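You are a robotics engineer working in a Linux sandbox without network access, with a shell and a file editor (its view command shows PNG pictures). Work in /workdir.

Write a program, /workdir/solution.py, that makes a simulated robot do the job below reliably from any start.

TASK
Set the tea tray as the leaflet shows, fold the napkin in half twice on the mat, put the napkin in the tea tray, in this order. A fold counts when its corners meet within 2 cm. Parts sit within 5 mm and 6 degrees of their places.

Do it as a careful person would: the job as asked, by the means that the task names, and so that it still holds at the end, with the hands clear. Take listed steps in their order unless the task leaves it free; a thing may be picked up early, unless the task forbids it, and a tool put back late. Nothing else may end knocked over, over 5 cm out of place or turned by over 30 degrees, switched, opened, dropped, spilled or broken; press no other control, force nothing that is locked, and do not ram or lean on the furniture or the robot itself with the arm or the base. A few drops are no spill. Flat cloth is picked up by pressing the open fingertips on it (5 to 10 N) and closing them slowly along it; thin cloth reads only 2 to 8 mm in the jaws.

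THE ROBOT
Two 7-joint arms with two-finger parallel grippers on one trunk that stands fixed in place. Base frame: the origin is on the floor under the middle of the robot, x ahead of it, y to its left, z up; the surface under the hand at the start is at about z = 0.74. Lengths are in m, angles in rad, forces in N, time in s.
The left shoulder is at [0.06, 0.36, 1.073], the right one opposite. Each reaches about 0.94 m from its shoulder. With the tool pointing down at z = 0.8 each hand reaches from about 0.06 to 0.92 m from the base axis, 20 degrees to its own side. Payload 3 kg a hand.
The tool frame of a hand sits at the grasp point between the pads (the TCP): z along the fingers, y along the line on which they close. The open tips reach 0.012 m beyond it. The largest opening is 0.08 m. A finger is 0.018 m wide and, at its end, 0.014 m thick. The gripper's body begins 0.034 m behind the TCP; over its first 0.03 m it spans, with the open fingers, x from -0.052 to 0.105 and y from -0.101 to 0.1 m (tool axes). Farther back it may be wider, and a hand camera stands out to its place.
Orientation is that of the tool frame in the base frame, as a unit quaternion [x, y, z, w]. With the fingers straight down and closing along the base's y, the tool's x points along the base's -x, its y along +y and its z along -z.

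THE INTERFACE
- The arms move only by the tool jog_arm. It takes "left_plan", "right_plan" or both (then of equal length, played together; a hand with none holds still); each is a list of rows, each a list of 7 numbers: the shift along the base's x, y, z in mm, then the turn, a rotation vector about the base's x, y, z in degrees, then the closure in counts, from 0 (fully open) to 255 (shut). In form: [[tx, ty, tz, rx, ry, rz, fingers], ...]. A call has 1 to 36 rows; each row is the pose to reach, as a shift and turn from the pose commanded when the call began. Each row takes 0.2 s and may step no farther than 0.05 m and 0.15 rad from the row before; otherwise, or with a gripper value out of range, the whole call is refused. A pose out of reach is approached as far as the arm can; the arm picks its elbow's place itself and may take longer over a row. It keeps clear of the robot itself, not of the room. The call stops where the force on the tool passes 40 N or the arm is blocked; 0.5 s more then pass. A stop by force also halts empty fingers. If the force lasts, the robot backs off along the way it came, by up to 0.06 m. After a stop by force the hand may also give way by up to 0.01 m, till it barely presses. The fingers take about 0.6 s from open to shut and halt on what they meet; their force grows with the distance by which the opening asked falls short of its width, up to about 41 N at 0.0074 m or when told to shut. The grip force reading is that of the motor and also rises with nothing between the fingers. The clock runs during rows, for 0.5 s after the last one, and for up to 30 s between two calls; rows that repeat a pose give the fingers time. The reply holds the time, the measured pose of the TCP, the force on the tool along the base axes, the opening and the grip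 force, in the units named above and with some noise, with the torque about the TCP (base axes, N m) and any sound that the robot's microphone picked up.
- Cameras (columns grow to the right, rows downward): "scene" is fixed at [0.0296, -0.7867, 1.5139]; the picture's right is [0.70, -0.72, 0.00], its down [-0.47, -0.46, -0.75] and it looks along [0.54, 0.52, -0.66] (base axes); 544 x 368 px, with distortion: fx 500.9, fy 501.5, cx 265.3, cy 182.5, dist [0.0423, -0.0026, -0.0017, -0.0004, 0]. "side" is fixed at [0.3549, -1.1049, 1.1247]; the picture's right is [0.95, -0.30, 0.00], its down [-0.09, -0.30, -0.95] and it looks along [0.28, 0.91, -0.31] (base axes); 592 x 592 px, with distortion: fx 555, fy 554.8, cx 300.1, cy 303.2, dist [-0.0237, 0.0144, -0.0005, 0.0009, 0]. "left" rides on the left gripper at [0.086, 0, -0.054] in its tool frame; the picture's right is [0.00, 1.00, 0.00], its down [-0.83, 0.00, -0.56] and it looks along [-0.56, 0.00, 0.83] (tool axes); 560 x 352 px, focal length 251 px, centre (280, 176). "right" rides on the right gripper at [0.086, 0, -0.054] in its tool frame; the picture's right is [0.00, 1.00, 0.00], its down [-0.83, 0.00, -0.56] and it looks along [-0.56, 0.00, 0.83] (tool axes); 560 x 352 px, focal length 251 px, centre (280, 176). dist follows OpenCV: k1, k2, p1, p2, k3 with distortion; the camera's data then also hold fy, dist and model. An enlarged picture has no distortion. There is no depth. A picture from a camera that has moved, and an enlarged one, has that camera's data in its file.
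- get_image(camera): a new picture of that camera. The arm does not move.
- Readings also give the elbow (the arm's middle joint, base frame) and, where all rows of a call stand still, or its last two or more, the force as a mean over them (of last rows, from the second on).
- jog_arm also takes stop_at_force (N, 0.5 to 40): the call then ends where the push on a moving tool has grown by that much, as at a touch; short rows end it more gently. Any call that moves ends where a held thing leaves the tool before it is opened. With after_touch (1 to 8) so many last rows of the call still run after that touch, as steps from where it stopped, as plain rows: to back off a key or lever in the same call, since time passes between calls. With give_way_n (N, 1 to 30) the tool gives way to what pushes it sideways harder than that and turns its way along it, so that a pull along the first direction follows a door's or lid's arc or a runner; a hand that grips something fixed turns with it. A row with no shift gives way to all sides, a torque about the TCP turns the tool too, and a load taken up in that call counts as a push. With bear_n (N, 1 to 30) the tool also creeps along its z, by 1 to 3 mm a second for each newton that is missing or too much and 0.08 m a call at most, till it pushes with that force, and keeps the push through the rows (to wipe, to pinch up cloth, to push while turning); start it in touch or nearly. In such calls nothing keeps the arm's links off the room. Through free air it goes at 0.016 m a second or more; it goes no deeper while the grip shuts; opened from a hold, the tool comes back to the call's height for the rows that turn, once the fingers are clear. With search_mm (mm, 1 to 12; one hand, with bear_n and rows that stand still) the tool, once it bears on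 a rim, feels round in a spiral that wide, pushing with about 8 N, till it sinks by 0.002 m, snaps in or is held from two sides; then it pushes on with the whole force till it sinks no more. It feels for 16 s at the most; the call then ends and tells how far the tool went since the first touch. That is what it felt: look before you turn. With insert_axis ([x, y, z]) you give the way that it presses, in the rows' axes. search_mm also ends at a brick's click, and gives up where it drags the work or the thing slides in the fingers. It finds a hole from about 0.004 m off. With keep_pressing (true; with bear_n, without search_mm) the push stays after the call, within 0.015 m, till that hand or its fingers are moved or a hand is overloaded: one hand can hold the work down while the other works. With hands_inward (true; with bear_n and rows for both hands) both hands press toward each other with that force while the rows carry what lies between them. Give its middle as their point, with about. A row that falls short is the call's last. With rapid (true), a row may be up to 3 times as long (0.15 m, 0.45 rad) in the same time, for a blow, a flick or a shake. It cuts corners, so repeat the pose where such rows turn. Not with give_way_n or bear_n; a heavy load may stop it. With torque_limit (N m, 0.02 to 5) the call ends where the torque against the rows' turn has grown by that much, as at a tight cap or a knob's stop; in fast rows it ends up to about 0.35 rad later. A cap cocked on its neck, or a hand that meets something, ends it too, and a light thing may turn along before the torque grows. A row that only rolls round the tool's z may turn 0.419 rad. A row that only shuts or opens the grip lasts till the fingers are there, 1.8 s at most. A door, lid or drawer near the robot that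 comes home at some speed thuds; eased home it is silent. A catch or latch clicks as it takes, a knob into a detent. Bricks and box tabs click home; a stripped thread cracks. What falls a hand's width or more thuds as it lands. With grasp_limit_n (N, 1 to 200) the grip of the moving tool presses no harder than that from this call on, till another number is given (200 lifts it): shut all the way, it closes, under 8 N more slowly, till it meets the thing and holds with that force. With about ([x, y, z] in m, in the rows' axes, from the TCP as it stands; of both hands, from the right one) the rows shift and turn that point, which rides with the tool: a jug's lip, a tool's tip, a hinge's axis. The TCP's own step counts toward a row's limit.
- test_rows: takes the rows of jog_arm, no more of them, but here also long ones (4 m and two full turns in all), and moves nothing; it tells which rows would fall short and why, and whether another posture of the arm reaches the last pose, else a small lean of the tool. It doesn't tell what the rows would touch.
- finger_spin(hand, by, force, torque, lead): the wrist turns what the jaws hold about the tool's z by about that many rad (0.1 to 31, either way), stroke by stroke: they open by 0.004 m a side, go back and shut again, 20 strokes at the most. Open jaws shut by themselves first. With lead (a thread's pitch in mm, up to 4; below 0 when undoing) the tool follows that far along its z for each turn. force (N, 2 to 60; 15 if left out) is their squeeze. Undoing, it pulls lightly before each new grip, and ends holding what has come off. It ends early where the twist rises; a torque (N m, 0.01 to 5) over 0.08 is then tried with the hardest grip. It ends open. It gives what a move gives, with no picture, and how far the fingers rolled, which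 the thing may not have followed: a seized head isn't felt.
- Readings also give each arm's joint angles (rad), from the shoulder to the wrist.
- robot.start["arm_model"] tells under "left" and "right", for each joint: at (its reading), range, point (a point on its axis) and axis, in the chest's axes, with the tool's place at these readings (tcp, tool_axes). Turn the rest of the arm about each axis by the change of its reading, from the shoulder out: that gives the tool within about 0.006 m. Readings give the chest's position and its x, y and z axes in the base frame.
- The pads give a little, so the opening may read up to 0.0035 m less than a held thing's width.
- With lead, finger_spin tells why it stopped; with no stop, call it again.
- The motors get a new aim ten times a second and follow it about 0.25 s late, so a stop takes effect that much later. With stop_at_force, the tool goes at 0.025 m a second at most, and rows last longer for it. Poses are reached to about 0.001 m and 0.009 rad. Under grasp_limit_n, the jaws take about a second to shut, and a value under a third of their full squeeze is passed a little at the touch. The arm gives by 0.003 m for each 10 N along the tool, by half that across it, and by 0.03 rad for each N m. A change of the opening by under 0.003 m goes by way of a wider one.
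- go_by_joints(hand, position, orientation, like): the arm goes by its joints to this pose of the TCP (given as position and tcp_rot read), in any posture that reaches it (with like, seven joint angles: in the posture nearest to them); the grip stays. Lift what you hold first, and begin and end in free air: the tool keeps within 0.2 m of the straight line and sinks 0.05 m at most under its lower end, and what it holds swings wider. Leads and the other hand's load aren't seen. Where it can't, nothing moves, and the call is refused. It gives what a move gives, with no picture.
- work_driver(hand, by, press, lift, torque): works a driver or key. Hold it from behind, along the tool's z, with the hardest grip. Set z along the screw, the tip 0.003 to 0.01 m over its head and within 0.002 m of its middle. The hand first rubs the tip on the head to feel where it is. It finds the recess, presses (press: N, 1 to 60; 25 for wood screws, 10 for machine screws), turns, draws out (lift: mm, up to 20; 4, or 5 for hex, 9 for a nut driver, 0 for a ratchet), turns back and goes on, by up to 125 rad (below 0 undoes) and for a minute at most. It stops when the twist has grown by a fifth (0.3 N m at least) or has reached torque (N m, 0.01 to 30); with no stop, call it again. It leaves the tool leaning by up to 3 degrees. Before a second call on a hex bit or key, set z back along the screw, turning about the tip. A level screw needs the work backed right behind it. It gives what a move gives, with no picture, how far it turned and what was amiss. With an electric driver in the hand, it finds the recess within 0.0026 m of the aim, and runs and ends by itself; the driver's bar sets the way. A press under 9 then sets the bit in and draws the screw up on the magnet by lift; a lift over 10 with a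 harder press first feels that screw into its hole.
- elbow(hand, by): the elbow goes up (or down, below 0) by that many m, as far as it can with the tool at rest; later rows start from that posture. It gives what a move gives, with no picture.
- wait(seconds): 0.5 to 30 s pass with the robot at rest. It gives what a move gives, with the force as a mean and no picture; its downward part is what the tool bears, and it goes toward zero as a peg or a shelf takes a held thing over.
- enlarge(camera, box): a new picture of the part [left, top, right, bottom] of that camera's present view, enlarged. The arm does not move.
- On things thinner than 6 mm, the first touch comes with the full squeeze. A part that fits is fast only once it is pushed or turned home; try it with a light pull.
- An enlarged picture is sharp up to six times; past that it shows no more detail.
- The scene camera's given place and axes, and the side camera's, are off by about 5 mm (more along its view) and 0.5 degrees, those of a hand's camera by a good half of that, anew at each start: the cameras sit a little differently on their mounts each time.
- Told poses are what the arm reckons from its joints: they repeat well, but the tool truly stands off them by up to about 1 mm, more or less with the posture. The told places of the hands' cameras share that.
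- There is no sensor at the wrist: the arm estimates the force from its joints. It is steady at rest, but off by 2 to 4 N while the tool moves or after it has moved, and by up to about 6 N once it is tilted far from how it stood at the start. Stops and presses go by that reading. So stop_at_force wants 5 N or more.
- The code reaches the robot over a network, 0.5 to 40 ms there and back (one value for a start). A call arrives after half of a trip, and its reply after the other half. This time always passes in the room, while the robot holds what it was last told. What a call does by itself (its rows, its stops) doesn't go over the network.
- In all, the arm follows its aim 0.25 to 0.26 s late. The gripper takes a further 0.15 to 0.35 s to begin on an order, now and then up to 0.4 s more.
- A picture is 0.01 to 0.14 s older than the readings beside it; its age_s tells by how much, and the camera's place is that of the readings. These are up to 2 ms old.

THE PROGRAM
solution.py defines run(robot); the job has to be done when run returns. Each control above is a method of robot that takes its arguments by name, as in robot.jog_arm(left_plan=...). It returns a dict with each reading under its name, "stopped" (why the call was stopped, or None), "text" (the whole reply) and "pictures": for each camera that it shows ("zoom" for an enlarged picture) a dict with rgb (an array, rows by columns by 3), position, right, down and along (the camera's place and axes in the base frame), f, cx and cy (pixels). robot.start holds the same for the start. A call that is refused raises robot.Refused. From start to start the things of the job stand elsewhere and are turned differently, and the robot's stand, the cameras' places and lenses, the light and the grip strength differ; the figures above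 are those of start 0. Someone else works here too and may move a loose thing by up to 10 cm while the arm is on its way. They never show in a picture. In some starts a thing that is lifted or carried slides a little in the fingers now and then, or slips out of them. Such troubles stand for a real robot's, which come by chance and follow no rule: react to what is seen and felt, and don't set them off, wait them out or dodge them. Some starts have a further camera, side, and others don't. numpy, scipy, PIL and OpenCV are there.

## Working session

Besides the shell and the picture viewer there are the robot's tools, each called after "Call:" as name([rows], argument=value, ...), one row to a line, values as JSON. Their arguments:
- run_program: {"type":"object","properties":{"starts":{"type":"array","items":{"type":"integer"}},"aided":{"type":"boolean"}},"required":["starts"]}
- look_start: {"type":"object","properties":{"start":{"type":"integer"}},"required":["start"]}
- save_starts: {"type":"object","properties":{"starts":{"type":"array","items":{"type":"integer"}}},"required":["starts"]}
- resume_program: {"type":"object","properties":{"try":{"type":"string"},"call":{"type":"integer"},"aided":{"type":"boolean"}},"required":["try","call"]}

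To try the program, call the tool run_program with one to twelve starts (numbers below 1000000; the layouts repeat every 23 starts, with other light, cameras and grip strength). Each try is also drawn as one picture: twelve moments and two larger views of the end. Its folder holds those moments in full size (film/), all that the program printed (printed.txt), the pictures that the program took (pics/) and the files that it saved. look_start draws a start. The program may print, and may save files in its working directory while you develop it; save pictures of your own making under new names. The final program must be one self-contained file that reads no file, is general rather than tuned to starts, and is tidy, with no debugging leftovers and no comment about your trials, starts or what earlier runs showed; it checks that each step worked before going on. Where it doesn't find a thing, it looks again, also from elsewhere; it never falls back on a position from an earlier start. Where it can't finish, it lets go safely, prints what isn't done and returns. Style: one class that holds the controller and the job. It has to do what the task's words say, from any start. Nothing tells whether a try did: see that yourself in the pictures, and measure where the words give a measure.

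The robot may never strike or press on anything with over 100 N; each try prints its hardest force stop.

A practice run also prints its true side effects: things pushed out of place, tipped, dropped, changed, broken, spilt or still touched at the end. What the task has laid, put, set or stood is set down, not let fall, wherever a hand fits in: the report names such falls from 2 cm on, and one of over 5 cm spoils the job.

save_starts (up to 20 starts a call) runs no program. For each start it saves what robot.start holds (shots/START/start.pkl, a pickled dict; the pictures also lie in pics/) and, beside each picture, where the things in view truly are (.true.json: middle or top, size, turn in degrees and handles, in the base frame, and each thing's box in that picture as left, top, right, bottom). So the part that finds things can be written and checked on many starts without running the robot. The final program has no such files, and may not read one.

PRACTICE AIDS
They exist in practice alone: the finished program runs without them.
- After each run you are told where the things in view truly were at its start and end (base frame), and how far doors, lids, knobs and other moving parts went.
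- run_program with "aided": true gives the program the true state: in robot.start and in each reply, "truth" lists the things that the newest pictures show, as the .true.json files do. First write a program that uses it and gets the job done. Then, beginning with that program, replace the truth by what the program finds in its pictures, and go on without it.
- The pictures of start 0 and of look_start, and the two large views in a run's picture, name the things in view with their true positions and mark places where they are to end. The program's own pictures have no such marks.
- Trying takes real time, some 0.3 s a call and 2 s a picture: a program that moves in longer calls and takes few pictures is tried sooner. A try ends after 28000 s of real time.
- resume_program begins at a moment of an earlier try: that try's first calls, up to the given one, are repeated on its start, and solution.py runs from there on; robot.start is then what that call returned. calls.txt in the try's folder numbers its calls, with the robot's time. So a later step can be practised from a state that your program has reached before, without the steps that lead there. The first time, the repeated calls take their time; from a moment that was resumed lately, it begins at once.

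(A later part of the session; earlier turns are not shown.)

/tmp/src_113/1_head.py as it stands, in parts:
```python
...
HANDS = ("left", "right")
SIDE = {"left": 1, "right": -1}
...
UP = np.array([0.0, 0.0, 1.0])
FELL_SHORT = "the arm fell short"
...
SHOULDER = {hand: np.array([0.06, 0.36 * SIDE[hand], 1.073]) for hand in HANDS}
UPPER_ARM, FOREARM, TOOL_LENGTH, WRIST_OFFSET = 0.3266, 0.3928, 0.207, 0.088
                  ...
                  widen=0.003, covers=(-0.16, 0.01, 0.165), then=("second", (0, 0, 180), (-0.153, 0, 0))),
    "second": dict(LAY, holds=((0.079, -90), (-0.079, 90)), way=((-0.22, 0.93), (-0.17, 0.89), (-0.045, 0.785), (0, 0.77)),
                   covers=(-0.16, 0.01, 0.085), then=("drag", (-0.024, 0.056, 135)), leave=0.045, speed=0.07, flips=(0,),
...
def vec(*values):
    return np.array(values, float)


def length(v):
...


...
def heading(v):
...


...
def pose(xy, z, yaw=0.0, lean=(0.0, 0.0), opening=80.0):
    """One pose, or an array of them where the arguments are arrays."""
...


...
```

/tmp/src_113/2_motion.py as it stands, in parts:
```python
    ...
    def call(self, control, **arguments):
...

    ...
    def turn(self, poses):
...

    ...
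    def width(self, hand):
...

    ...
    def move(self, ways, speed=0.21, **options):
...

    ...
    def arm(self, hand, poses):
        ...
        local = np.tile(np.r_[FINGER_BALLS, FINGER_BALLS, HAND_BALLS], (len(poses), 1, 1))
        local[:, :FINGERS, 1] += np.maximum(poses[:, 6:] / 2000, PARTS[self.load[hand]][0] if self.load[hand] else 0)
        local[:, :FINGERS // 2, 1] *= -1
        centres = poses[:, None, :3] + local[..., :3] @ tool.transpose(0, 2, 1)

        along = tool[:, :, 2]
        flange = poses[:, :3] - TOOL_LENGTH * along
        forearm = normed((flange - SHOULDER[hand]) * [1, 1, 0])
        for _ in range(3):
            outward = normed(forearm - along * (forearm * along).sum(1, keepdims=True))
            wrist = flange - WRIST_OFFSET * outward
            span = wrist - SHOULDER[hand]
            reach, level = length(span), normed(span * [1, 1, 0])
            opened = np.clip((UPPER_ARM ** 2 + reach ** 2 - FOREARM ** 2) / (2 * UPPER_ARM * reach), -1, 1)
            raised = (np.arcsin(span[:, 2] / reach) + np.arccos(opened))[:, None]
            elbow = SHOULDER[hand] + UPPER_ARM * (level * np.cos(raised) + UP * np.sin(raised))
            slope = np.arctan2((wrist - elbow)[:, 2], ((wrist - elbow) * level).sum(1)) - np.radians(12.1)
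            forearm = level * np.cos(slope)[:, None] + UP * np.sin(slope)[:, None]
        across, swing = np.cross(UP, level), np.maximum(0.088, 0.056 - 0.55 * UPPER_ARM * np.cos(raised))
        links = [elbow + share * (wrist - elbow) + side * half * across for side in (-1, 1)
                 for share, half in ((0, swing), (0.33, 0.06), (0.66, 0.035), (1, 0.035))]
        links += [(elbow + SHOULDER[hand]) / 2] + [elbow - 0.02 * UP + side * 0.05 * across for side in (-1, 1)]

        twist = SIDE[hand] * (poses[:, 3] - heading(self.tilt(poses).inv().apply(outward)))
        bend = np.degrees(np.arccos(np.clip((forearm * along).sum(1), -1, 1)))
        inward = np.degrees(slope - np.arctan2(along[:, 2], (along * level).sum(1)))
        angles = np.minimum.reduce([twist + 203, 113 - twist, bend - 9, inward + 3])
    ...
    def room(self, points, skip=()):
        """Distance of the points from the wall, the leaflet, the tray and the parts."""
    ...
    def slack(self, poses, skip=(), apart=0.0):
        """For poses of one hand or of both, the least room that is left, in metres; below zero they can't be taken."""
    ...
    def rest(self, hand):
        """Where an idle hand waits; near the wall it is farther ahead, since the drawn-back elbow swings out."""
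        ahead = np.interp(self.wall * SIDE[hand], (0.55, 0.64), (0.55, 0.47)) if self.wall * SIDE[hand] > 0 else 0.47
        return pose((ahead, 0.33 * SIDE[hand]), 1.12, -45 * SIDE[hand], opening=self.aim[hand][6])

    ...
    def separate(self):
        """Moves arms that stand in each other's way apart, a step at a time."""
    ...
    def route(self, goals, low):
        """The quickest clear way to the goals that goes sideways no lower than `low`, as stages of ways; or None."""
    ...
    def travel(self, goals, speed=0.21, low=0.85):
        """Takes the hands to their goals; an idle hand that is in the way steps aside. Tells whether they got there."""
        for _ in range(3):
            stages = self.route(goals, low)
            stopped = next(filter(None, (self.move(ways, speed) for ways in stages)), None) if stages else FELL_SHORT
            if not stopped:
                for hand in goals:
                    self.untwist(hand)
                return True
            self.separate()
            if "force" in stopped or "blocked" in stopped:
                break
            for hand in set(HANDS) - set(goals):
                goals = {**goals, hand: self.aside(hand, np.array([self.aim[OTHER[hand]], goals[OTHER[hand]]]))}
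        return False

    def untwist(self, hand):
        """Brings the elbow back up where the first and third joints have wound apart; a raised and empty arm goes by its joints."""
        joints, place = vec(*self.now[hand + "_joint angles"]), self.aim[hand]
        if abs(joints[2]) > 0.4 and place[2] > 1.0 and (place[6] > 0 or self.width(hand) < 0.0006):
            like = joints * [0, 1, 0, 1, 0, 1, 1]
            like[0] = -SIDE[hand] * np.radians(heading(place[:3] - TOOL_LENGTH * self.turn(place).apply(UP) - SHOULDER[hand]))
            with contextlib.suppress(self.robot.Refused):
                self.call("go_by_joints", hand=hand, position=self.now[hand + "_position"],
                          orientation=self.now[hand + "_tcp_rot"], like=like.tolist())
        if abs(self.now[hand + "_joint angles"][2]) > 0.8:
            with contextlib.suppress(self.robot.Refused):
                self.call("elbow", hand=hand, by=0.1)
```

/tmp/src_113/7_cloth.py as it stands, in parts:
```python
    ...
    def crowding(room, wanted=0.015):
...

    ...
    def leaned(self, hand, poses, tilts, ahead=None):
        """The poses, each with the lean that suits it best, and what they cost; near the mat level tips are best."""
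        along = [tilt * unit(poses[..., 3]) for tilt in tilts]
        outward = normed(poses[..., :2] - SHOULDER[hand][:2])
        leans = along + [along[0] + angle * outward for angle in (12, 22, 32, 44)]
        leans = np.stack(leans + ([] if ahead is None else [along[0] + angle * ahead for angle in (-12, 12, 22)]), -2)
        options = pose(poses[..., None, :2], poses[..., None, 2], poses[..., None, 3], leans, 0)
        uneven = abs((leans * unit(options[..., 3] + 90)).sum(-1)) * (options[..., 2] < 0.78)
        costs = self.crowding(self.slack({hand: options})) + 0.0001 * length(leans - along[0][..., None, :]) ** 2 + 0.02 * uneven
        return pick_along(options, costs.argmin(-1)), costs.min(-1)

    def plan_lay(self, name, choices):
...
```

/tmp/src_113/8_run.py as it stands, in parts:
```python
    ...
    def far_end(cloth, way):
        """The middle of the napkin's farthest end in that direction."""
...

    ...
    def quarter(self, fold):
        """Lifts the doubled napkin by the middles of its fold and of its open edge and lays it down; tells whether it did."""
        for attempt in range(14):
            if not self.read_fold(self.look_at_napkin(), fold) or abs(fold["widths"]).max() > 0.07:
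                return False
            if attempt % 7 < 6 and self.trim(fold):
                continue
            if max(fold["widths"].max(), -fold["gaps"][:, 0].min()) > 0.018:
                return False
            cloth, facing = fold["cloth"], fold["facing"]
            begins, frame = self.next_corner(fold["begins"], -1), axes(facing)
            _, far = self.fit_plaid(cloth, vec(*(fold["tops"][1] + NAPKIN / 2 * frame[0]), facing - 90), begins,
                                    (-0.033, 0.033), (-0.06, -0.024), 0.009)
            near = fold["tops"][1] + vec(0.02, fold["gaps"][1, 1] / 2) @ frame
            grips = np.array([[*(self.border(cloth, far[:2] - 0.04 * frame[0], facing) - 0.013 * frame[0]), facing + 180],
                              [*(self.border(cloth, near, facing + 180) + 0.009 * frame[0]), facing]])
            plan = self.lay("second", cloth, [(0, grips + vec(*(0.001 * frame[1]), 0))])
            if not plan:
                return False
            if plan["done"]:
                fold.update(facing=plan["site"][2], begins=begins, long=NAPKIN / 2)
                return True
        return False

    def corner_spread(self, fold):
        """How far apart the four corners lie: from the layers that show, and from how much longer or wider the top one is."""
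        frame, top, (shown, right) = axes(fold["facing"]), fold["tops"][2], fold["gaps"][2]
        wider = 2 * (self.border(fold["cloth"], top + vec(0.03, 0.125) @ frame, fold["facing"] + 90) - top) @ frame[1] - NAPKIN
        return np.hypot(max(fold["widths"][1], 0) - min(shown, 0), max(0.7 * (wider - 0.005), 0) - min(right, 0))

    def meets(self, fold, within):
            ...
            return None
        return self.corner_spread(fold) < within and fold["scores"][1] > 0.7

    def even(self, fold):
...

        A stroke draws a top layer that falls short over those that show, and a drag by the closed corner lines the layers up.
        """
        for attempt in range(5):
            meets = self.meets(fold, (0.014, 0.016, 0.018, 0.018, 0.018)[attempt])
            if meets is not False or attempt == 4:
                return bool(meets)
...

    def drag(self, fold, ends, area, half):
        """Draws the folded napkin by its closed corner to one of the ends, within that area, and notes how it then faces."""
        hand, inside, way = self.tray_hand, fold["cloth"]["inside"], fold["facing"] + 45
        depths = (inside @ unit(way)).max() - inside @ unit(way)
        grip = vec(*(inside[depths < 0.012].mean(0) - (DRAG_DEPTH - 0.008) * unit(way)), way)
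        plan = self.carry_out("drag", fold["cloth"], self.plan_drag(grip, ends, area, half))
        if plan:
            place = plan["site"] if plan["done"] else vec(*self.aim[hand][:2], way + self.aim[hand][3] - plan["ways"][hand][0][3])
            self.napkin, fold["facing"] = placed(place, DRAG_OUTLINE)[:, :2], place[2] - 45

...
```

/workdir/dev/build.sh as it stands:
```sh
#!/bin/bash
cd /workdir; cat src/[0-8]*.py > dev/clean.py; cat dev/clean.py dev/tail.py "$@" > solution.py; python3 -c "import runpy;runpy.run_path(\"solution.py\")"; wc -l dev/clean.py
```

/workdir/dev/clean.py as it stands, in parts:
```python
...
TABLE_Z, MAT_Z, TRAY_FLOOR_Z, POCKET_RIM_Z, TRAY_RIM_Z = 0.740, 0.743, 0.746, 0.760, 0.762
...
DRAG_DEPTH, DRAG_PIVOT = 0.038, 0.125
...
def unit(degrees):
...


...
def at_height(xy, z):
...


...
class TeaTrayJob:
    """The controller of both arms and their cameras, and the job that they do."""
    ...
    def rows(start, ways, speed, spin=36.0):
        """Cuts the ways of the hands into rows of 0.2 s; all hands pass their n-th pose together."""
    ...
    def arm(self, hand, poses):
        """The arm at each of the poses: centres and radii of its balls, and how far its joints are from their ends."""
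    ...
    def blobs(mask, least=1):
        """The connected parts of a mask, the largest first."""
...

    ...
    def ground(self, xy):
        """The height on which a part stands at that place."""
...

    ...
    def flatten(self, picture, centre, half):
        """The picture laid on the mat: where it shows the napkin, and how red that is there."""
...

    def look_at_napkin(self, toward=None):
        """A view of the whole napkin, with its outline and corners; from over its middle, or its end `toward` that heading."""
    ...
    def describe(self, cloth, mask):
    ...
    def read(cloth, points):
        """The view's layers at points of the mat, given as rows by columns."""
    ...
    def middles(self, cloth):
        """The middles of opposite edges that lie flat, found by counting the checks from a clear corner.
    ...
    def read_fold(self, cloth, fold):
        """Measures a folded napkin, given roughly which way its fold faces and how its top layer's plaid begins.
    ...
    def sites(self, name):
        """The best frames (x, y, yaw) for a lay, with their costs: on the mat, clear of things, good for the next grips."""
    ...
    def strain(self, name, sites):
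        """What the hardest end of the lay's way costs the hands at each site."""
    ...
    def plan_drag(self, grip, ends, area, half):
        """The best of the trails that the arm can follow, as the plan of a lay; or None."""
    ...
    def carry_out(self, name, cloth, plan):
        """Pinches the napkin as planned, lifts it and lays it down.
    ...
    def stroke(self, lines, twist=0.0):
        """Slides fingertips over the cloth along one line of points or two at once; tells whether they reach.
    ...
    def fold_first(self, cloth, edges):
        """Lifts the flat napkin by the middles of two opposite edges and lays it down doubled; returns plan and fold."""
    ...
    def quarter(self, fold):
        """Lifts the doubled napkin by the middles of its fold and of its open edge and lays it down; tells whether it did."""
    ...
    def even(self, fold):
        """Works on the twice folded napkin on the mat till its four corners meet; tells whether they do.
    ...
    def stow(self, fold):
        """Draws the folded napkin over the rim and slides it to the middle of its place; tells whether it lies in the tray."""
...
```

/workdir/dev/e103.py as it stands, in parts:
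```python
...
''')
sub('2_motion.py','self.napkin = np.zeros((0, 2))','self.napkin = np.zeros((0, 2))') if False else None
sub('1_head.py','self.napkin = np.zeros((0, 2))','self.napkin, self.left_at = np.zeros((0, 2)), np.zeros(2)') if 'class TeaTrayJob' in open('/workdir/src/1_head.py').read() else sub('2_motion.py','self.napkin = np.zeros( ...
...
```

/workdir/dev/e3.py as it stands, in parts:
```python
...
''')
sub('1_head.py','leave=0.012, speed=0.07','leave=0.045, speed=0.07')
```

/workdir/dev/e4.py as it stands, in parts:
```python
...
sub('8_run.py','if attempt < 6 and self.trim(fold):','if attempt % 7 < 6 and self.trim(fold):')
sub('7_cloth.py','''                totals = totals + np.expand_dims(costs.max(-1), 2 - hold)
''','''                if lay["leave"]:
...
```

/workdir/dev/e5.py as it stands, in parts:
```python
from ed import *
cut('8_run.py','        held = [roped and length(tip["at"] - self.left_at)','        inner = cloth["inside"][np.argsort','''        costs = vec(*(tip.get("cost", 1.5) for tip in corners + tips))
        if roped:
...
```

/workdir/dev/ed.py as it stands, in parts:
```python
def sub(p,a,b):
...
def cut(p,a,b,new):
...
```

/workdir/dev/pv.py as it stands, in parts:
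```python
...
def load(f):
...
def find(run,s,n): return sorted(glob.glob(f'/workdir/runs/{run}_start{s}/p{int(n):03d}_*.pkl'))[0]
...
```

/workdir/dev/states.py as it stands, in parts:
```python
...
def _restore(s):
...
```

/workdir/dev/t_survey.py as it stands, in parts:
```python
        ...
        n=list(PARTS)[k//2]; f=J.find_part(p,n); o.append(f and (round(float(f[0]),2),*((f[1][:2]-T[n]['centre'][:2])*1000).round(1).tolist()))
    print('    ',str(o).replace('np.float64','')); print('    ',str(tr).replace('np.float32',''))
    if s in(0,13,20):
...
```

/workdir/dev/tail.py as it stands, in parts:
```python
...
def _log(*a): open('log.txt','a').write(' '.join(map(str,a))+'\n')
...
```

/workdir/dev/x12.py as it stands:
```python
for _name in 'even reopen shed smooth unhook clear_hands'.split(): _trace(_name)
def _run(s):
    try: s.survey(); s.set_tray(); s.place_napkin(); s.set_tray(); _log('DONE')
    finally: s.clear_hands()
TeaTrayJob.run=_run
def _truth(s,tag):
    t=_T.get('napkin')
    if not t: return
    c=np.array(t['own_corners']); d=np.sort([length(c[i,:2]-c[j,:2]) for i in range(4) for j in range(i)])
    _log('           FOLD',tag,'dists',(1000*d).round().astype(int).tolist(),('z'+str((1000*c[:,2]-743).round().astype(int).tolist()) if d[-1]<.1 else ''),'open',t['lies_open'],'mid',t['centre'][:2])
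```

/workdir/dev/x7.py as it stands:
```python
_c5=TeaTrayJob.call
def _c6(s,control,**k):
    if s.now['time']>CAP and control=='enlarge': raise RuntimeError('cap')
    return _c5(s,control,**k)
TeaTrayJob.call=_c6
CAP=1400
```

```bash
cd /workdir/dev && python3 - <<'E'
from ed import *
sub('8_run.py','return self.corner_spread(fold) < within and fold["scores"][1] > 0.7','return bool(self.corner_spread(fold) < within and fold["scores"][1] > 0.7)')
sub('8_run.py','''        return np.hypot(max(fold["widths"][1], 0) - min(shown, 0), max(0.7 * (wider - 0.005), 0) - min(right, 0))
''','''        spread = np.hypot(max(fold["widths"][1], 0) - min(shown, 0), max(0.7 * (wider - 0.005), 0) - min(right, 0))
        tips = (np.array([tip for tip, _ in fold["cloth"]["tips"]]) - top) @ frame.T
        return length(tips[(length(tips) < 0.08) & (tips.min(1) < -0.01)]).max(initial=spread)
''')
sub('8_run.py','"""How far apart the four corners lie: from the layers that show, and from how much longer or wider the top one is."""','"""How far apart the four corners lie: from the layers and tips that show, and from how much longer or wider the top one is."""')
sub('8_run.py','(0.014, 0.016, 0.018, 0.018, 0.018)[attempt]','(0, 0.016, 0.018, 0.018, 0.018)[attempt]')
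sub('8_run.py','''and a drag by the closed corner lines the layers up.
''','''and a drag by the closed corner lines the layers up.
        As a corner that is bent under doesn't show, this is done once in any case.
''')
sub('8_run.py','0.001 * frame[1]','0.0025 * frame[1]')
sub('1_head.py','way=((-0.22, 0.93), (-0.17, 0.89), (-0.045, 0.785), (0, 0.77))','way=((-0.235, 0.93), (-0.18, 0.902), (-0.045, 0.785), (0, 0.77))')
sub('7_cloth.py','''"""The poses, each with the lean that suits it best, and what they cost; near the mat level tips are best."""''','''"""The poses, each with the lean that suits it best or else raised, and what they cost; near the mat level tips are best."""''')
sub('7_cloth.py','''for angle in (12, 22, 32, 44)]
''','''for angle in (12, 22, 32, 44, 0, 0)]
''')
sub('7_cloth.py','''        leans = np.stack(leans + ([] if ahead is None else [along[0] + angle * ahead for angle in (-12, 12, 22)]), -2)
        options = pose(poses[..., None, :2], poses[..., None, 2], poses[..., None, 3], leans, 0)
''','''        leans = np.stack(([] if ahead is None else [along[0] + angle * ahead for angle in (-12, 12, 22)]) + leans, -2)
        lifts = np.r_[np.zeros(leans.shape[-2] - 2), 0.02, 0.04]
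        options = pose(poses[..., None, :2], poses[..., None, 2] + lifts, poses[..., None, 3], leans, 0)
''')
sub('7_cloth.py','''        costs = self.crowding(self.slack({hand: options})) + 0.0001 * length(leans - along[0][..., None, :]) ** 2 + 0.02 * uneven
''','''        costs = self.crowding(self.slack({hand: options})) + 0.0001 * length(leans - along[0][..., None, :]) ** 2
        costs += 0.02 * uneven + 40 * lifts
''')
cut('2_motion.py','        for _ in range(3):\n            stages = self.route','            for hand in set(HANDS) - set(goals):','''        for _ in range(3):
            self.untwist()
            stages = self.route(goals, low)
            stopped = next(filter(None, (self.move(ways, speed) for ways in stages)), None) if stages else FELL_SHORT
            self.untwist()
            if not stopped:
                return True
            self.separate()
            if "force" in stopped or "blocked" in stopped:
                break
''')
cut('2_motion.py','    def untwist(self, hand):',None,'''    def untwist(self):
        """Brings an elbow back up where the first and third joints have wound apart; a raised and empty arm goes by its joints."""
        for hand in HANDS:
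            joints, place = vec(*self.now[hand + "_joint angles"]), self.aim[hand]
            if abs(joints[2]) > 0.4 and place[2] > 1.0 and (place[6] > 0 or self.width(hand) < 0.0006):
                like = joints * [0, 1, 0, 1, 0, 1, 1]
                like[0] = -SIDE[hand] * np.radians(heading(place[:3] - TOOL_LENGTH * self.turn(place).apply(UP) - SHOULDER[hand]))
                with contextlib.suppress(self.robot.Refused):
                    self.call("go_by_joints", hand=hand, position=self.now[hand + "_position"],
                              orientation=self.now[hand + "_tcp_rot"], like=like.tolist())
            if abs(self.now[hand + "_joint angles"][2]) > 0.8:
                with contextlib.suppress(self.robot.Refused):
                    self.call("elbow", hand=hand, by=0.1)
''')
E
grep -n untwist ../src/*.py; grep -h JOINTS ../runs/113*/log.txt | sed -E 's/ +/ /g' | awk '{print $2}' | sort | uniq -c; grep -h 'JOINTS elbow' ../runs/113*/log.txt | sed -E 's/ +/ /g' | head -12 | cut -c1-130; awk '/ 921.4 #446/{f=1} f' ../runs/113_start86/log.txt | grep -m3 JOINTS | cut -c1-170; python3 - <<'E'
import pickle,glob,numpy as np
for f in sorted(glob.glob('/workdir/runs/113_start86/p0[78]*.pkl'))[7:17]:
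    p,st,T=pickle.load(open(f,'rb')); n=st['now']; print(f[-22:],np.round(n['right_joint angles'],2),n['right_elbow'],n['right_position'],st['aim']['right'][3].round())
E
```

```text
../src/2_motion.py:222:            self.untwist()
../src/2_motion.py:225:            self.untwist()
../src/2_motion.py:235:    def untwist(self):
      6 elbow
    140 go_by_joints
 JOINTS elbow right [-0.5, 0.0, 0.9, 2.1, -0.2, 0.5, -2.9] [-0.5, 0.0, 0.9, 2.1, -0.2, 0.5, -2.9] None
 JOINTS elbow right [-0.6, 0.0, 1.1, 2.1, -0.2, 0.5, -2.9] [-0.6, 0.0, 1.1, 2.1, -0.2, 0.5, -2.9] None
 JOINTS elbow right [-0.3, 1.1, 0.9, 1.2, -0.9, 1.2, -1.0] [0.1, 0.9, 0.4, 1.3, -0.3, 1.0, -1.2] None
 JOINTS elbow right [-0.4, 1.1, 1.1, 2.0, -0.6, 0.4, -0.8] [-0.0, 0.7, 0.8, 2.0, 0.5, 0.4, -1.6] None
 JOINTS elbow right [-0.9, 1.4, 1.4, 2.0, -1.5, 1.2, 0.2] [-0.8, 1.0, 1.1, 2.0, -1.2, 0.8, 0.1] None
 JOINTS elbow left [-0.2, 0.9, 1.0, 1.7, -0.8, 1.2, 0.1] [0.3, 0.6, 0.3, 1.8, -0.3, 1.0, -0.2] None
           JOINTS elbow right [-0.3, 1.1, 0.9, 1.2, -0.9, 1.2, -1.0] [0.1, 0.9, 0.4, 1.3, -0.3, 1.0, -1.2] None
           JOINTS go_by_joints left [0.6, -0.5, -0.5, 2.4, -0.2, 1.2, -0.5] [0.2, -0.5, -0.1, 2.4, -0.0, 1.2, -0.7] None
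           JOINTS go_by_joints right [0.1, 0.2, 0.6, 1.7, -0.7, 1.2, -1.5] [1.0, 0.2, -0.4, 1.7, -0.5, 1.1, -1.6] None
6/p077_quarter_lay.pkl [ 0.27  0.57  0.19  1.92 -0.06  0.47 -0.35] [0.287, -0.2809, 1.2939] [0.6506, -0.0638, 0.8524] 47.0
6/p078_quarter_lay.pkl [ 0.27  0.57  0.19  1.92 -0.06  0.47 -0.35] [0.287, -0.2809, 1.2939] [0.6506, -0.0638, 0.8524] 47.0
/p079_quarter_look.pkl [ 0.03 -0.47  0.03  2.22  0.02  1.4  -0.73] [-0.01, -0.3591, 1.3919] [0.4704, -0.3295, 1.1996] 45.0
/p080_quarter_look.pkl [ 0.57  0.55  0.29  1.22 -0.68  1.45 -1.44] [0.243, -0.215, 1.3019] [0.6399, 0.0658, 1.131] 135.0
6/p081_quarter_lay.pkl [ 0.27  0.58  0.2   1.92 -0.12  0.47 -0.22] [0.288, -0.279, 1.293] [0.6495, -0.054, 0.8535] 43.0
6/p082_quarter_lay.pkl [ 0.27  0.58  0.2   1.92 -0.12  0.47 -0.22] [0.288, -0.279, 1.293] [0.6495, -0.054, 0.8535] 43.0
/p083_quarter_look.pkl [-1.74  0.72  2.17  2.24 -0.6   1.36 -0.11] [0.0971, -0.5441, 1.3399] [0.5036, -0.2778, 1.1372] 45.0
6/p084_reopen_look.pkl [-1.8   0.7   2.21  2.24 -0.56  1.36 -0.14] [0.0872, -0.5363, 1.3471] [0.5013, -0.279, 1.1422] 45.0
86/p085_halve_look.pkl [-1.82  0.73  2.24  2.23 -0.57  1.41 -0.15] [0.0792, -0.543, 1.343] [0.4935, -0.2898, 1.1564] 46.0
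t86/p086_halve_lay.pkl [ 0.07  0.92  0.36  1.29 -0.34  1.   -1.19] [0.3551, -0.31, 1.2041] [0.7672, -0.1222, 0.8534] 96.0
```

```bash
cd /workdir/dev && python3 - <<'E'
from ed import *
cut('2_motion.py','        for _ in range(3):\n            self.untwist()','            self.separate()','''        for _ in range(3):
            stages = self.route(goals, low)
            stopped = next(filter(None, (self.move(ways, speed) for ways in stages)), None) if stages else FELL_SHORT
            for hand in goals:
                self.untwist(hand)
            if not stopped:
                return True
''')
old=open('/tmp/src_113/2_motion.py').read(); cut('2_motion.py','    def untwist(self):',None,old[old.index('    def untwist(self, hand):'):])
sub('2_motion.py','(0.55, 0.64), (0.55, 0.47)','(0.65, 0.74), (0.55, 0.47)')
E
cat > x42.py <<'E'
def _run(s):
    tag=_restore(s); fold=s._fold
    if s.quarter(fold):
        for i in range(2):
            _log('EVEN',s.even(fold)); _log('STOW',s.stow(fold),s.corner_spread(fold))
TeaTrayJob.run=_run
CAP=790
E
python3 mkres.py 109:46:58 && ./build.sh dev/c1.py dev/x12.py dev/x7.py dev/states.py dev/x42.py && cat > q14.py <<'E'
from pv import *
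import time
for a in sys.argv[1:]:
    run,s,n=a.split(':'); J,p,T=load(find(run,s,n))
    mid=np.array(T['napkin']['centre'][:2]); cloth=J.flatten(p,mid,.3); shows=cloth['layers'][...,0]
    pieces=J.blobs((shows>.5)&(J.room(at_height(cloth['points'],.78),['tray'])>.004),1500); cloth=J.describe(cloth,ndimage.binary_fill_holes(pieces[0]))
    if cloth['area']<.04:
        f=pickle.load(open(f'/workdir/runs/{run}_start{s}/fold{int(n):03d}.pkl','rb')); print(a,J.read_fold(cloth,f),J.corner_spread(f).round(3)); continue
    def co(name,cloth,plan): print(a,name,plan and (round(plan['cost'],2),plan['site'].round(2),[w[:,2].round(3).tolist() for w in plan['ways'].values()]))
    J.carry_out=co; t=time.time(); J.fold_first(cloth,J.middles(cloth)); print(round(time.time()-t,1))
E
timeout 60 python3 q14.py 113:82:69 113:78:97 113:78:92 113:89:63 113:90:68 113:75:51 113:70:54
```

```text
109_start46 259 499.1
2038 dev/clean.py
113:82:69 first None
9.5
113:78:97 True 0.039
113:78:92 True 0.011
113:89:63 True 0.016
113:90:68 True 0.017
113:75:51 True 0.01
113:70:54 True 0.013
```

Call:
resume_program(try="109_start46", call=259, aided=true)

```text
start 46: the program ran to its end; ended at 808 s after 139 calls; force stops 1, the hardest at 40 N; side effects: none; picture: runs/114_start46/film.png
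truly, at the start (base frame, m): tea tray middle [0.597, -0.429, 0.751], turned 28.0 degrees; tea caddy middle [0.768, 0.355, 0.776], turned -107.0 degrees; sugar tin middle [0.587, 0.372, 0.767], turned 173.0 degrees; milk powder tin middle [0.488, 0.379, 0.765], turned 177.0 degrees; enamel cup middle [0.672, 0.409, 0.771], turned 69.0 degrees; napkin middle [0.58, 0.03, 0.762], its own corners [[0.534, 0.124, 0.744], [0.552, 0.016, 0.744], [0.627, 0.014, 0.773], [0.614, 0.112, 0.747]], 24% lying open; mat top [0.57, 0.045, 0.743], turned -90.0 degrees; tea tray top [0.564, -0.446, 0.746], turned 28.0 degrees; tea tray leaflet middle [0.925, -0.056, 0.873], turned -87.0 degrees
truly, at the end (base frame, m): tea tray middle [0.59, -0.437, 0.751], turned 28.0 degrees; tea caddy middle [0.639, -0.298, 0.782], turned -110.0 degrees; sugar tin middle [0.67, -0.355, 0.773], turned 174.0 degrees; milk powder tin middle [0.7, -0.411, 0.771], turned -145.0 degrees; enamel cup middle [0.731, -0.471, 0.777], turned 107.0 degrees; napkin middle [0.514, -0.052, 0.752], its own corners [[0.549, -0.155, 0.745], [0.558, -0.156, 0.744], [0.563, -0.144, 0.745], [0.552, -0.151, 0.744]], 22% lying open; mat top [0.57, 0.045, 0.743], turned -90.0 degrees; tea tray top [0.557, -0.455, 0.746], turned 28.0 degrees
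RuntimeError('cap')
```

```bash
cd /workdir/dev && grep -vE 'pic |offset|touch$|FOLD' ../runs/114_start46/log.txt | sed -E 's/ +/ /g' | cut -c1-190 | sed -n '6,200p' | grep -vE 'let_go|-> (pinch|stroke) True|pinch \[|look_at_tray'; python3 q11.py second 114:46
```

```text
 500.1 #261 stroke [[[[0.7194, 0.0483], [0.7246, 0.0469]], [[0.4478, 0.1254], [0.4427, 0.1267]]]] 
 . l[0.4369, 0.1265, 0.7588] F[2.8, 0.3, 3.0] w0.0 g27.9 r[0.7274, 0.0539, 0.7584] F[-3.4, 0.0, 2.9] w0.0 g28.3 
 -> trim True
 519.5 #270 LOOK p2 area 0.52 0.89 0.98 0.93 0.96 [166 339 169 329] [376 371]
 READ [[-3, -1], [-3, 0], [0, 0]] w [-1, 2] [0.98 0.98] true [[[-5, -2], [1, -5]], [[0, -1], [-1, 1]]]
 519.5 #270 trim [<fold -106>] 
 519.5 #270 stroke [[[[0.6423, -0.0182], [0.6401, -0.0258]], [[0.4792, 0.0269], [0.4767, 0.018]]]] 
 -> stroke False
 519.5 #270 stroke [[[[0.6423, -0.0182], [0.6401, -0.0258]]]] 
 . r[0.6409, -0.0242, 0.7567] F[-2.3, 2.0, 2.7] w0.0 g28.0 
 527.6 #275 stroke [[[[0.4792, 0.0269], [0.4767, 0.018]]]] 
 . l[0.4759, 0.018, 0.7569] F[0.7, 2.9, 4.5] w0.0 g25.7 
 -> trim True
 537.7 #282 LOOK p3 area 0.52 0.90 0.93 0.85 0.93 [172 337 175 331] [382 371]
 READ [[-7, 0], [-9, 0], [-8, 0]] w [-9, -10] [0.98 0.99] true [[[-9, 1], [1, -4]], [[-8, -1], [0, 2]]]
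 537.7 #282 trim [<fold -105>] 
 -> trim False
 537.7 #282 lay [second, <cloth>, [[0, [[0.5523, -0.0335, 74.5174], [0.5888, 0.1078, -105.4826]]]]] 
 PLAN second cost 0.11 site [0.5566, -0.0049, 194.7834] r [ 0.552 -0.033] 75>105 t4 L18 l [0.589 0.108] -105>-75 t16 L16
 . l[0.5886, 0.1073, 0.7583] F[0.3, 0.3, 7.0] w0.0034 g34.9 r[0.5528, -0.0306, 0.7571] F[-3.0, 1.7, 5.5] w0.0076 g19.9 
 -> lay <plan True>
 -> quarter True
 577.3 #294 even [<fold 195>] 
 JOINTS go_by_joints right [-0.4, -0.5, 0.4, 2.4, 0.2, 1.2, -0.9] [0.0, -0.5, 0.0, 2.4, 0.0, 1.2, -0.7] None
 581.2 #297 LOOK p6 area 0.28 0.80 0.91 0.77 0.73 [175 173 173 169] [246 243]
 READ [[-2, 9], [-2, 4], [-3, -5]] w [13, 15] [0.96 0.99] est25 true [[], [[0, 8], [-5, -6], [2, 1], [6, 12]]]
 581.2 #297 drag [<fold -164>, <(22, 3)>, [0.5692, 0.0445, -0.2166], [0.185, 0.2497]] 
 PLAN drag cost 0.12 from [0.5752, -0.0584, -118.6389] site [0.5244, -0.1619, -117.1929] yaw -29>-27 L0 z0.815
 . r[0.5835, -0.0578, 0.7574] F[-3.6, -6.1, 9.5] w0.0038 g3.7 
 604.1 #308 LOOK p8 area 0.27 0.81 0.80 0.59 0.77 [175 171 169 166] [238 244]
 READ [[-2, 7], [-2, 1], [-3, -6]] w [9, 11] [0.95 0.99] est20 true [[], [[-1, 7], [-6, -6], [1, 1], [1, 7]]]
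 604.1 #308 drag [<fold -163>, <(22, 3)>, [0.5692, 0.0445, -0.2166], [0.185, 0.2497]] 
 PLAN drag cost 0.55 from [0.5185, -0.1575, -118.4222] site [0.4561, 0.0693, -237.4959] yaw 152>33 L0 z0.815
 . r[0.5167, -0.1514, 0.7573] F[-4.4, -5.9, 10.1] w0.0027 g28.0 
 633.0 #319 LOOK p10 area 0.27 0.81 0.40 0.74 0.80 [178 161 159 171] [240 233]
 READ [[-3, 5], [-7, -4], [-8, -10]] w [3, 1] [0.95 0.99] est14 true [[], [[-4, 0], [-8, -12], [2, 0], [-2, -1]]]
 -> even True
EVEN True
 633.0 #319 stow [<fold 82>] 
 635.7 #321 drag [<fold 82>, <(14, 3)>, [0.5624, -0.4454, 27.125], [0.105, 0.133]] 
 PLAN drag cost 1.54 from [0.4512, 0.065, 127.0071] site [0.5212, -0.5232, 254.4172] yaw 37>164 L0 z0.830
 . r[0.4559, 0.0674, 0.7574] F[-8.4, 5.7, 10.4] w0.0023 g37.3 
 JOINTS go_by_joints right [-0.6, -0.6, 0.7, 2.6, 0.3, 0.6, -3.0] [-0.2, -0.5, 0.3, 2.6, -0.1, 0.6, -2.7] None
 668.4 #334 LOOK p13 area 0.27 0.74 0.74 0.40 0.40 [167 176 164 185] [235 256]
 READ [[-9, 3], [-8, -11], [-8, -14]] w [2, 5] [0.92 0.99] est19 true [[], [[-7, -7], [-11, -12], [0, 2], [-5, -9]]]
 670.1 #336 stroke [[[[0.5627, -0.446], [0.5808, -0.4488]]], -6.7384] 
 . r[0.5808, -0.4487, 0.7606] F[-4.3, -2.3, 4.6] w0.0357 g0.0 
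 JOINTS go_by_joints right [-0.2, 0.2, 0.5, 1.7, -0.4, 1.7, -0.7] [0.4, 0.2, -0.1, 1.7, -0.3, 1.7, -0.7] None
 683.4 #344 LOOK p15 area 0.27 0.72 0.81 0.40 0.77 [169 181 153 161] [237 233]
 READ [[-4, -2], [-8, -16], [-8, -14]] w [2, 5] [0.93 0.99] est18 true [[], [[-5, -8], [-8, -13], [2, 2], [-2, -10]]]
 -> stow True
STOW True 0.018194533335596244
 683.4 #344 even [<fold -155>] 
 688.6 #346 LOOK p16 area 0.27 0.80 0.71 0.81 0.40 [157 170 180 156] [232 237]
 READ [[-5, -2], [-9, -15], [-7, -13]] w [2, 6] [0.94 0.99] est18 true [[], [[-5, -9], [-9, -14], [2, 1], [-3, -10]]]
 688.6 #346 drag [<fold -154>, <(22, 3)>, [0.5692, 0.0445, -0.2166], [0.185, 0.2497]] 
 PLAN drag cost 1.32 from [0.5329, -0.5175, -109.1405] site [0.4906, 0.0294, -263.1947] yaw 161>7 L12 z0.815
 . r[0.5205, -0.5332, 0.7742] F[-3.2, 1.2, 1.4] w0.0498 g0.0 stopped in row 5 (right hand): the force on the tool passed its limit at 40 N (the readings are from after the stop); the command
 . r[0.5281, -0.5098, 0.7637] F[-2.9, -1.5, -1.1] w0.0 g26.2 
 . r[0.5269, -0.5123, 0.7606] F[-4.1, -2.4, 10.6] w0.0 g28.8 
 . r[0.5286, -0.5114, 0.7609] F[-2.4, -3.9, 10.8] w0.0 g3.4 
 -> pinch False
 742.2 #370 LOOK p18 area 0.25 0.94 0.73 0.90 0.40 [149 175 180 153] [234 229]
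 READ [[-2, 0], [-3, -3], [-10, -3]] w [-28, 7] [0.95 0.99] est27 true [[], [[2, 3], [2, 0], [3, 2], [2, 1]]]
 742.2 #370 drag [<fold -157>, <(22, 3)>, [0.5692, 0.0445, -0.2166], [0.185, 0.2497]] 
 PLAN drag cost 1.13 from [0.5403, -0.4814, -112.2079] site [0.4899, 0.0336, -263.1554] yaw 158>7 L12 z0.815
 . r[0.5388, -0.4769, 0.7605] F[-4.2, -5.1, 10.8] w0.0042 g7.1 
 JOINTS go_by_joints right [0.6, 0.5, -0.4, 1.2, 0.3, 2.0, 0.2] [0.2, 0.5, 0.1, 1.2, 0.1, 1.9, 0.3] None
 773.4 #383 LOOK p20 area 0.22 0.40 0.40 0.73 0.74 [ 88 168 153 169] [181 225]
 READ none
 -> even False
EVEN False
 773.4 #383 stow [<fold -308>] 
 775.9 #385 drag [<fold -308>, <(14, 3)>, [0.5558, -0.4544, 27.95], [0.105, 0.133]] 
 PLAN drag cost 6.54 from [0.6058, -0.3443, -263.1554] site [0.4856, -0.4014, -203.2523] yaw 7>67 L12 z0.841
 781.6 #389 shed [] 
] for k in q])
 ~~~~~^^^^^^^^^^
 File "solution.py", line 1076, in look_at_napkin
 cloth = self.flatten(self.view(HANDS, target, cover, 0.48 + 0.025 * attempt), middle, 0.4)
 ~~~~~~~~~^^^^^^^^^^^^^^^^^^^^^^^^^^^^^^^^^^^^^^^^^^^^^^
 File "solution.py", line 533, in view
 return self.picture(hand, cover if enlarged else None)
 ~~~~~~~~~~~~^^^^^^^^^^^^^^^^^^^^^^^^^^^^^^^^^^^
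 File "solution.py", line 2074, in _pic2
 p=_pic(s,hand,around); _n[0]+=1
 File "solution.py", line 421, in picture
 raw = self.call("enlarge", camera=hand, box=box.tolist())["pictures"]["zoom"]
 ~~~~~~~~~^^^^^^^^^^^^^^^^^^^^^^^^^^^^^^^^^^^^^^^^^^
 File "solution.py", line 2146, in _c6
 if s.now['time']>CAP and control=='enlarge': raise RuntimeError('cap')
 ^^^^^^^^^^^^^^^^^^^^^^^^^
 RuntimeError('cap')
END 807.9 cpu 19.0 {tea caddy:[0.6377, -0.2994, 0.746], sugar tin:[0.6682, -0.3569, 0.746], milk powder tin:[0.6982, -0.4133, 0.746], enamel cup:[0.7293, -0.472, 0.746]} [0.5894, -0.4366, 27
```

View /workdir/runs/114_start46/film.png

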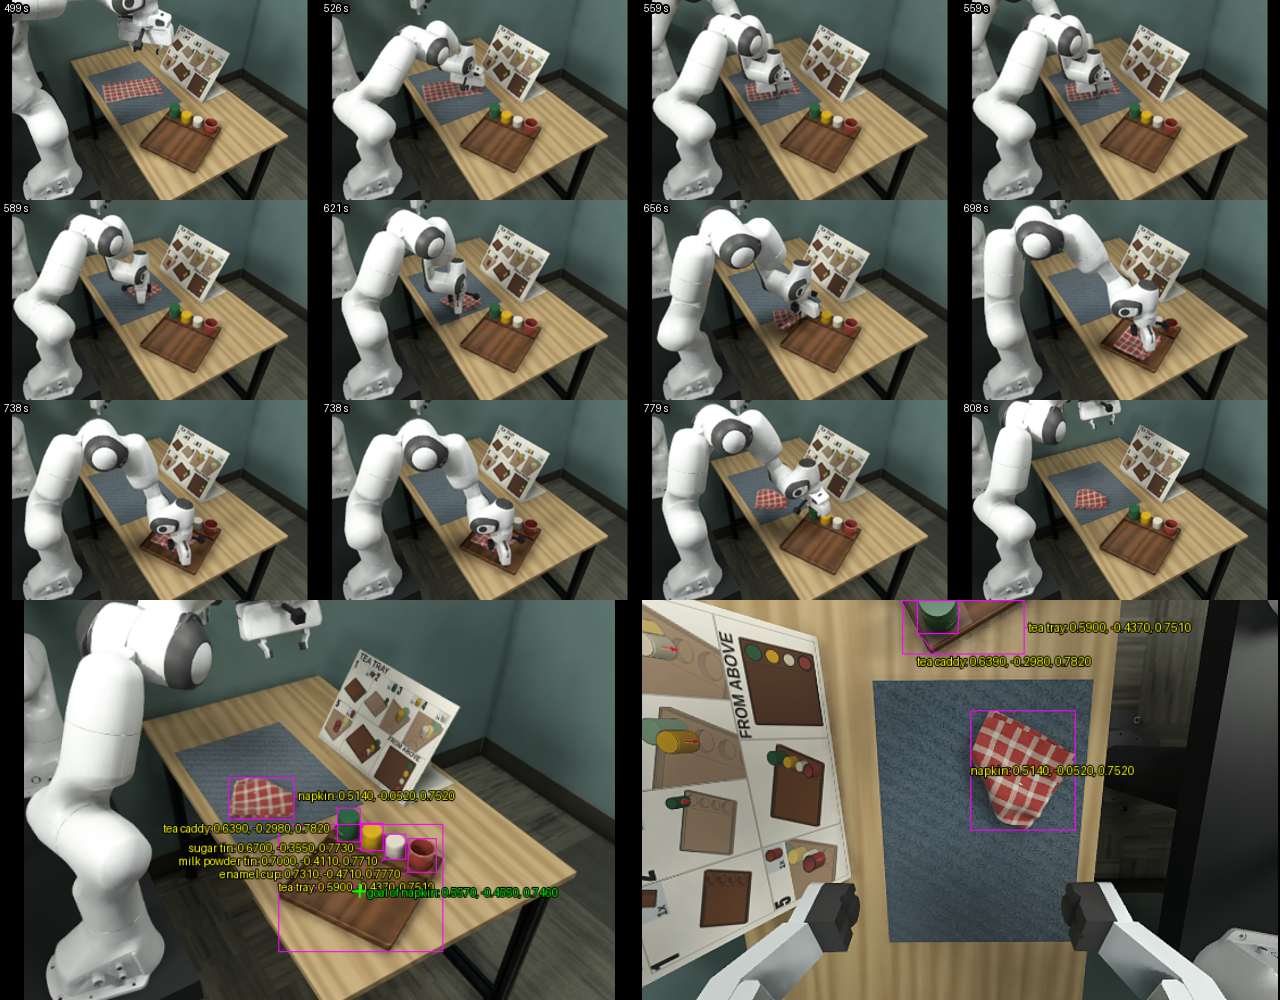

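```bash
cd /workdir/dev && grep -A9 'def ground' ../src/*.py | cut -d- -f2- | cut -c1-170; python3 - <<'E'
from ed import *
cut('8_run.py','        hand, inside, way = self.tray_hand, fold["cloth"]','        if plan:\n            place = plan["site"]','''        hand, cloth, way = self.tray_hand, fold["cloth"], fold["facing"] + 45
        middle, by_rim = cloth["inside"].mean(0), self.room(at_height(self.far_end(cloth, unit(way)) + 0.02 * unit(way), 0.75)) < 0.016
        if by_rim and self.ground(middle) == TRAY_FLOOR_Z and self.stroke([(middle, middle - 0.026 * unit(way))]):
            cloth = self.look_at_napkin()
        depths = (cloth["inside"] @ unit(way)).max() - cloth["inside"] @ unit(way)
        grip = vec(*(cloth["inside"][depths < 0.012].mean(0) - (DRAG_DEPTH - 0.008) * unit(way)), way)
        plan = self.carry_out("drag", cloth, self.plan_drag(grip, ends, area, half))
''')
sub('8_run.py','''and notes how it then faces."""''','''and notes how it then faces.

        In the tray it is first slid away from the rim, to make room for the outer finger.
        """''')
E
./build.sh; cat > q13.py <<'E'
from pv import *
run,s,n=sys.argv[1].split(':'); J,p,T=load(find(run,s,n))
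mid=np.array(T['napkin']['centre'][:2]); cloth=J.flatten(p,mid,.3); shows=cloth['layers'][...,0]
pieces=J.blobs((shows>.5)&(J.room(at_height(cloth['points'],.78),['tray'])>.004),1500); cloth=J.describe(cloth,ndimage.binary_fill_holes(pieces[0]))
S,C=J.sites('first'); st=J.strain('first',S); print([(S[i].round(2).tolist(),round(C[i],1),round(st[i],1)) for i in np.argsort(C+st)[:5]])
lf=J.lifted
def l2(name,ways):
    w=lf(name,ways); rows=J.rows({h:x[0] for h,x in w.items()},w,.1,30); sl=J.slack(rows); i=sl.argmin()
    print(i,len(sl),sl[i].round(3),[(h,r[i].round(2).tolist(),J.slack({h:r[i]}).round(3),J.arm(h,r[i])[2].round(3)) for h,r in rows.items()]); return w
J.lifted=l2; J.carry_out=lambda n,c,pl: print(pl and pl['cost']); J.fold_first(cloth,J.middles(cloth))
E
python3 q13.py 113:82:69 2>&1 | sed 's/np.float64//g' | cut -c1-260 | head -9
```

```text
../src/4_survey.py:    def ground(self, xy):
        """The height on which a part stands at that place."""
        if self.tray is not None and (abs((xy - self.tray[:2]) @ axes(self.tray[2]).T) < TRAY_HALF).all():
            return TRAY_FLOOR_Z
        return MAT_Z if (abs((xy - self.mat[:2]) @ axes(self.mat[2]).T) < self.mat_half).all() else TABLE_Z

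2044 dev/clean.py
[([0.72, -0.16, 269.92], (0.0), (2.0)), ([0.74, -0.16, 269.92], (0.0), (3.1)), ([0.72, -0.19, 269.92], (0.3), (2.9)), ([0.74, -0.19, 269.92], (1.1), (3.6)), ([0.72, -0.22, 269.92], (0.7), (5.2))]
18 38 -0.019 [('left', [0.55, -0.02, 0.95, -54.05, -13.95, 19.29, 0.0], (0.075), (0.083)), ('right', [0.72, -0.25, 0.95, 126.01, 0.0, 0.0, 0.0], (0.091), (0.091))]
18 38 -0.019 [('left', [0.55, -0.02, 0.95, -54.05, -13.95, 19.29, 0.0], (0.075), (0.083)), ('right', [0.72, -0.25, 0.95, -53.99, 0.0, 0.0, 0.0], (0.091), (0.091))]
39 40 -0.072 [('right', [0.84, -0.19, 0.76, -15.08, 10.62, -2.86, 0.0], (0.023), (0.023)), ('left', [0.6, -0.12, 0.76, -15.08, -11.59, 3.12, 0.0], (0.011), (0.029))]
17 35 -0.003 [('left', [0.56, -0.03, 0.95, -54.28, -7.01, 9.74, 0.0], (0.08), (0.111)), ('right', [0.71, -0.23, 0.95, 125.79, 0.0, 0.0, 0.0], (0.089), (0.089))]
17 35 -0.003 [('left', [0.56, -0.03, 0.95, -54.28, -7.01, 9.74, 0.0], (0.08), (0.111)), ('right', [0.71, -0.23, 0.95, -54.21, 0.0, 0.0, 0.0], (0.089), (0.089))]
38 40 -0.075 [('right', [0.85, -0.18, 0.78, 164.92, 14.15, -3.81, 0.0], (0.026), (0.026)), ('left', [0.6, -0.11, 0.78, -15.08, -10.05, 2.71, 0.0], (0.017), (0.042))]
18 38 -0.021 [('left', [0.56, -0.04, 0.95, -55.34, -13.63, 19.71, 0.0], (0.068), (0.068)), ('right', [0.72, -0.27, 0.95, 124.73, 0.0, 0.0, 0.0], (0.09), (0.09))]
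18 38 -0.021 [('left', [0.56, -0.04, 0.95, -55.34, -13.63, 19.71, 0.0], (0.068), (0.068)), ('right', [0.72, -0.27, 0.95, -55.27, 0.0, 0.0, 0.0], (0.09), (0.09))]
```

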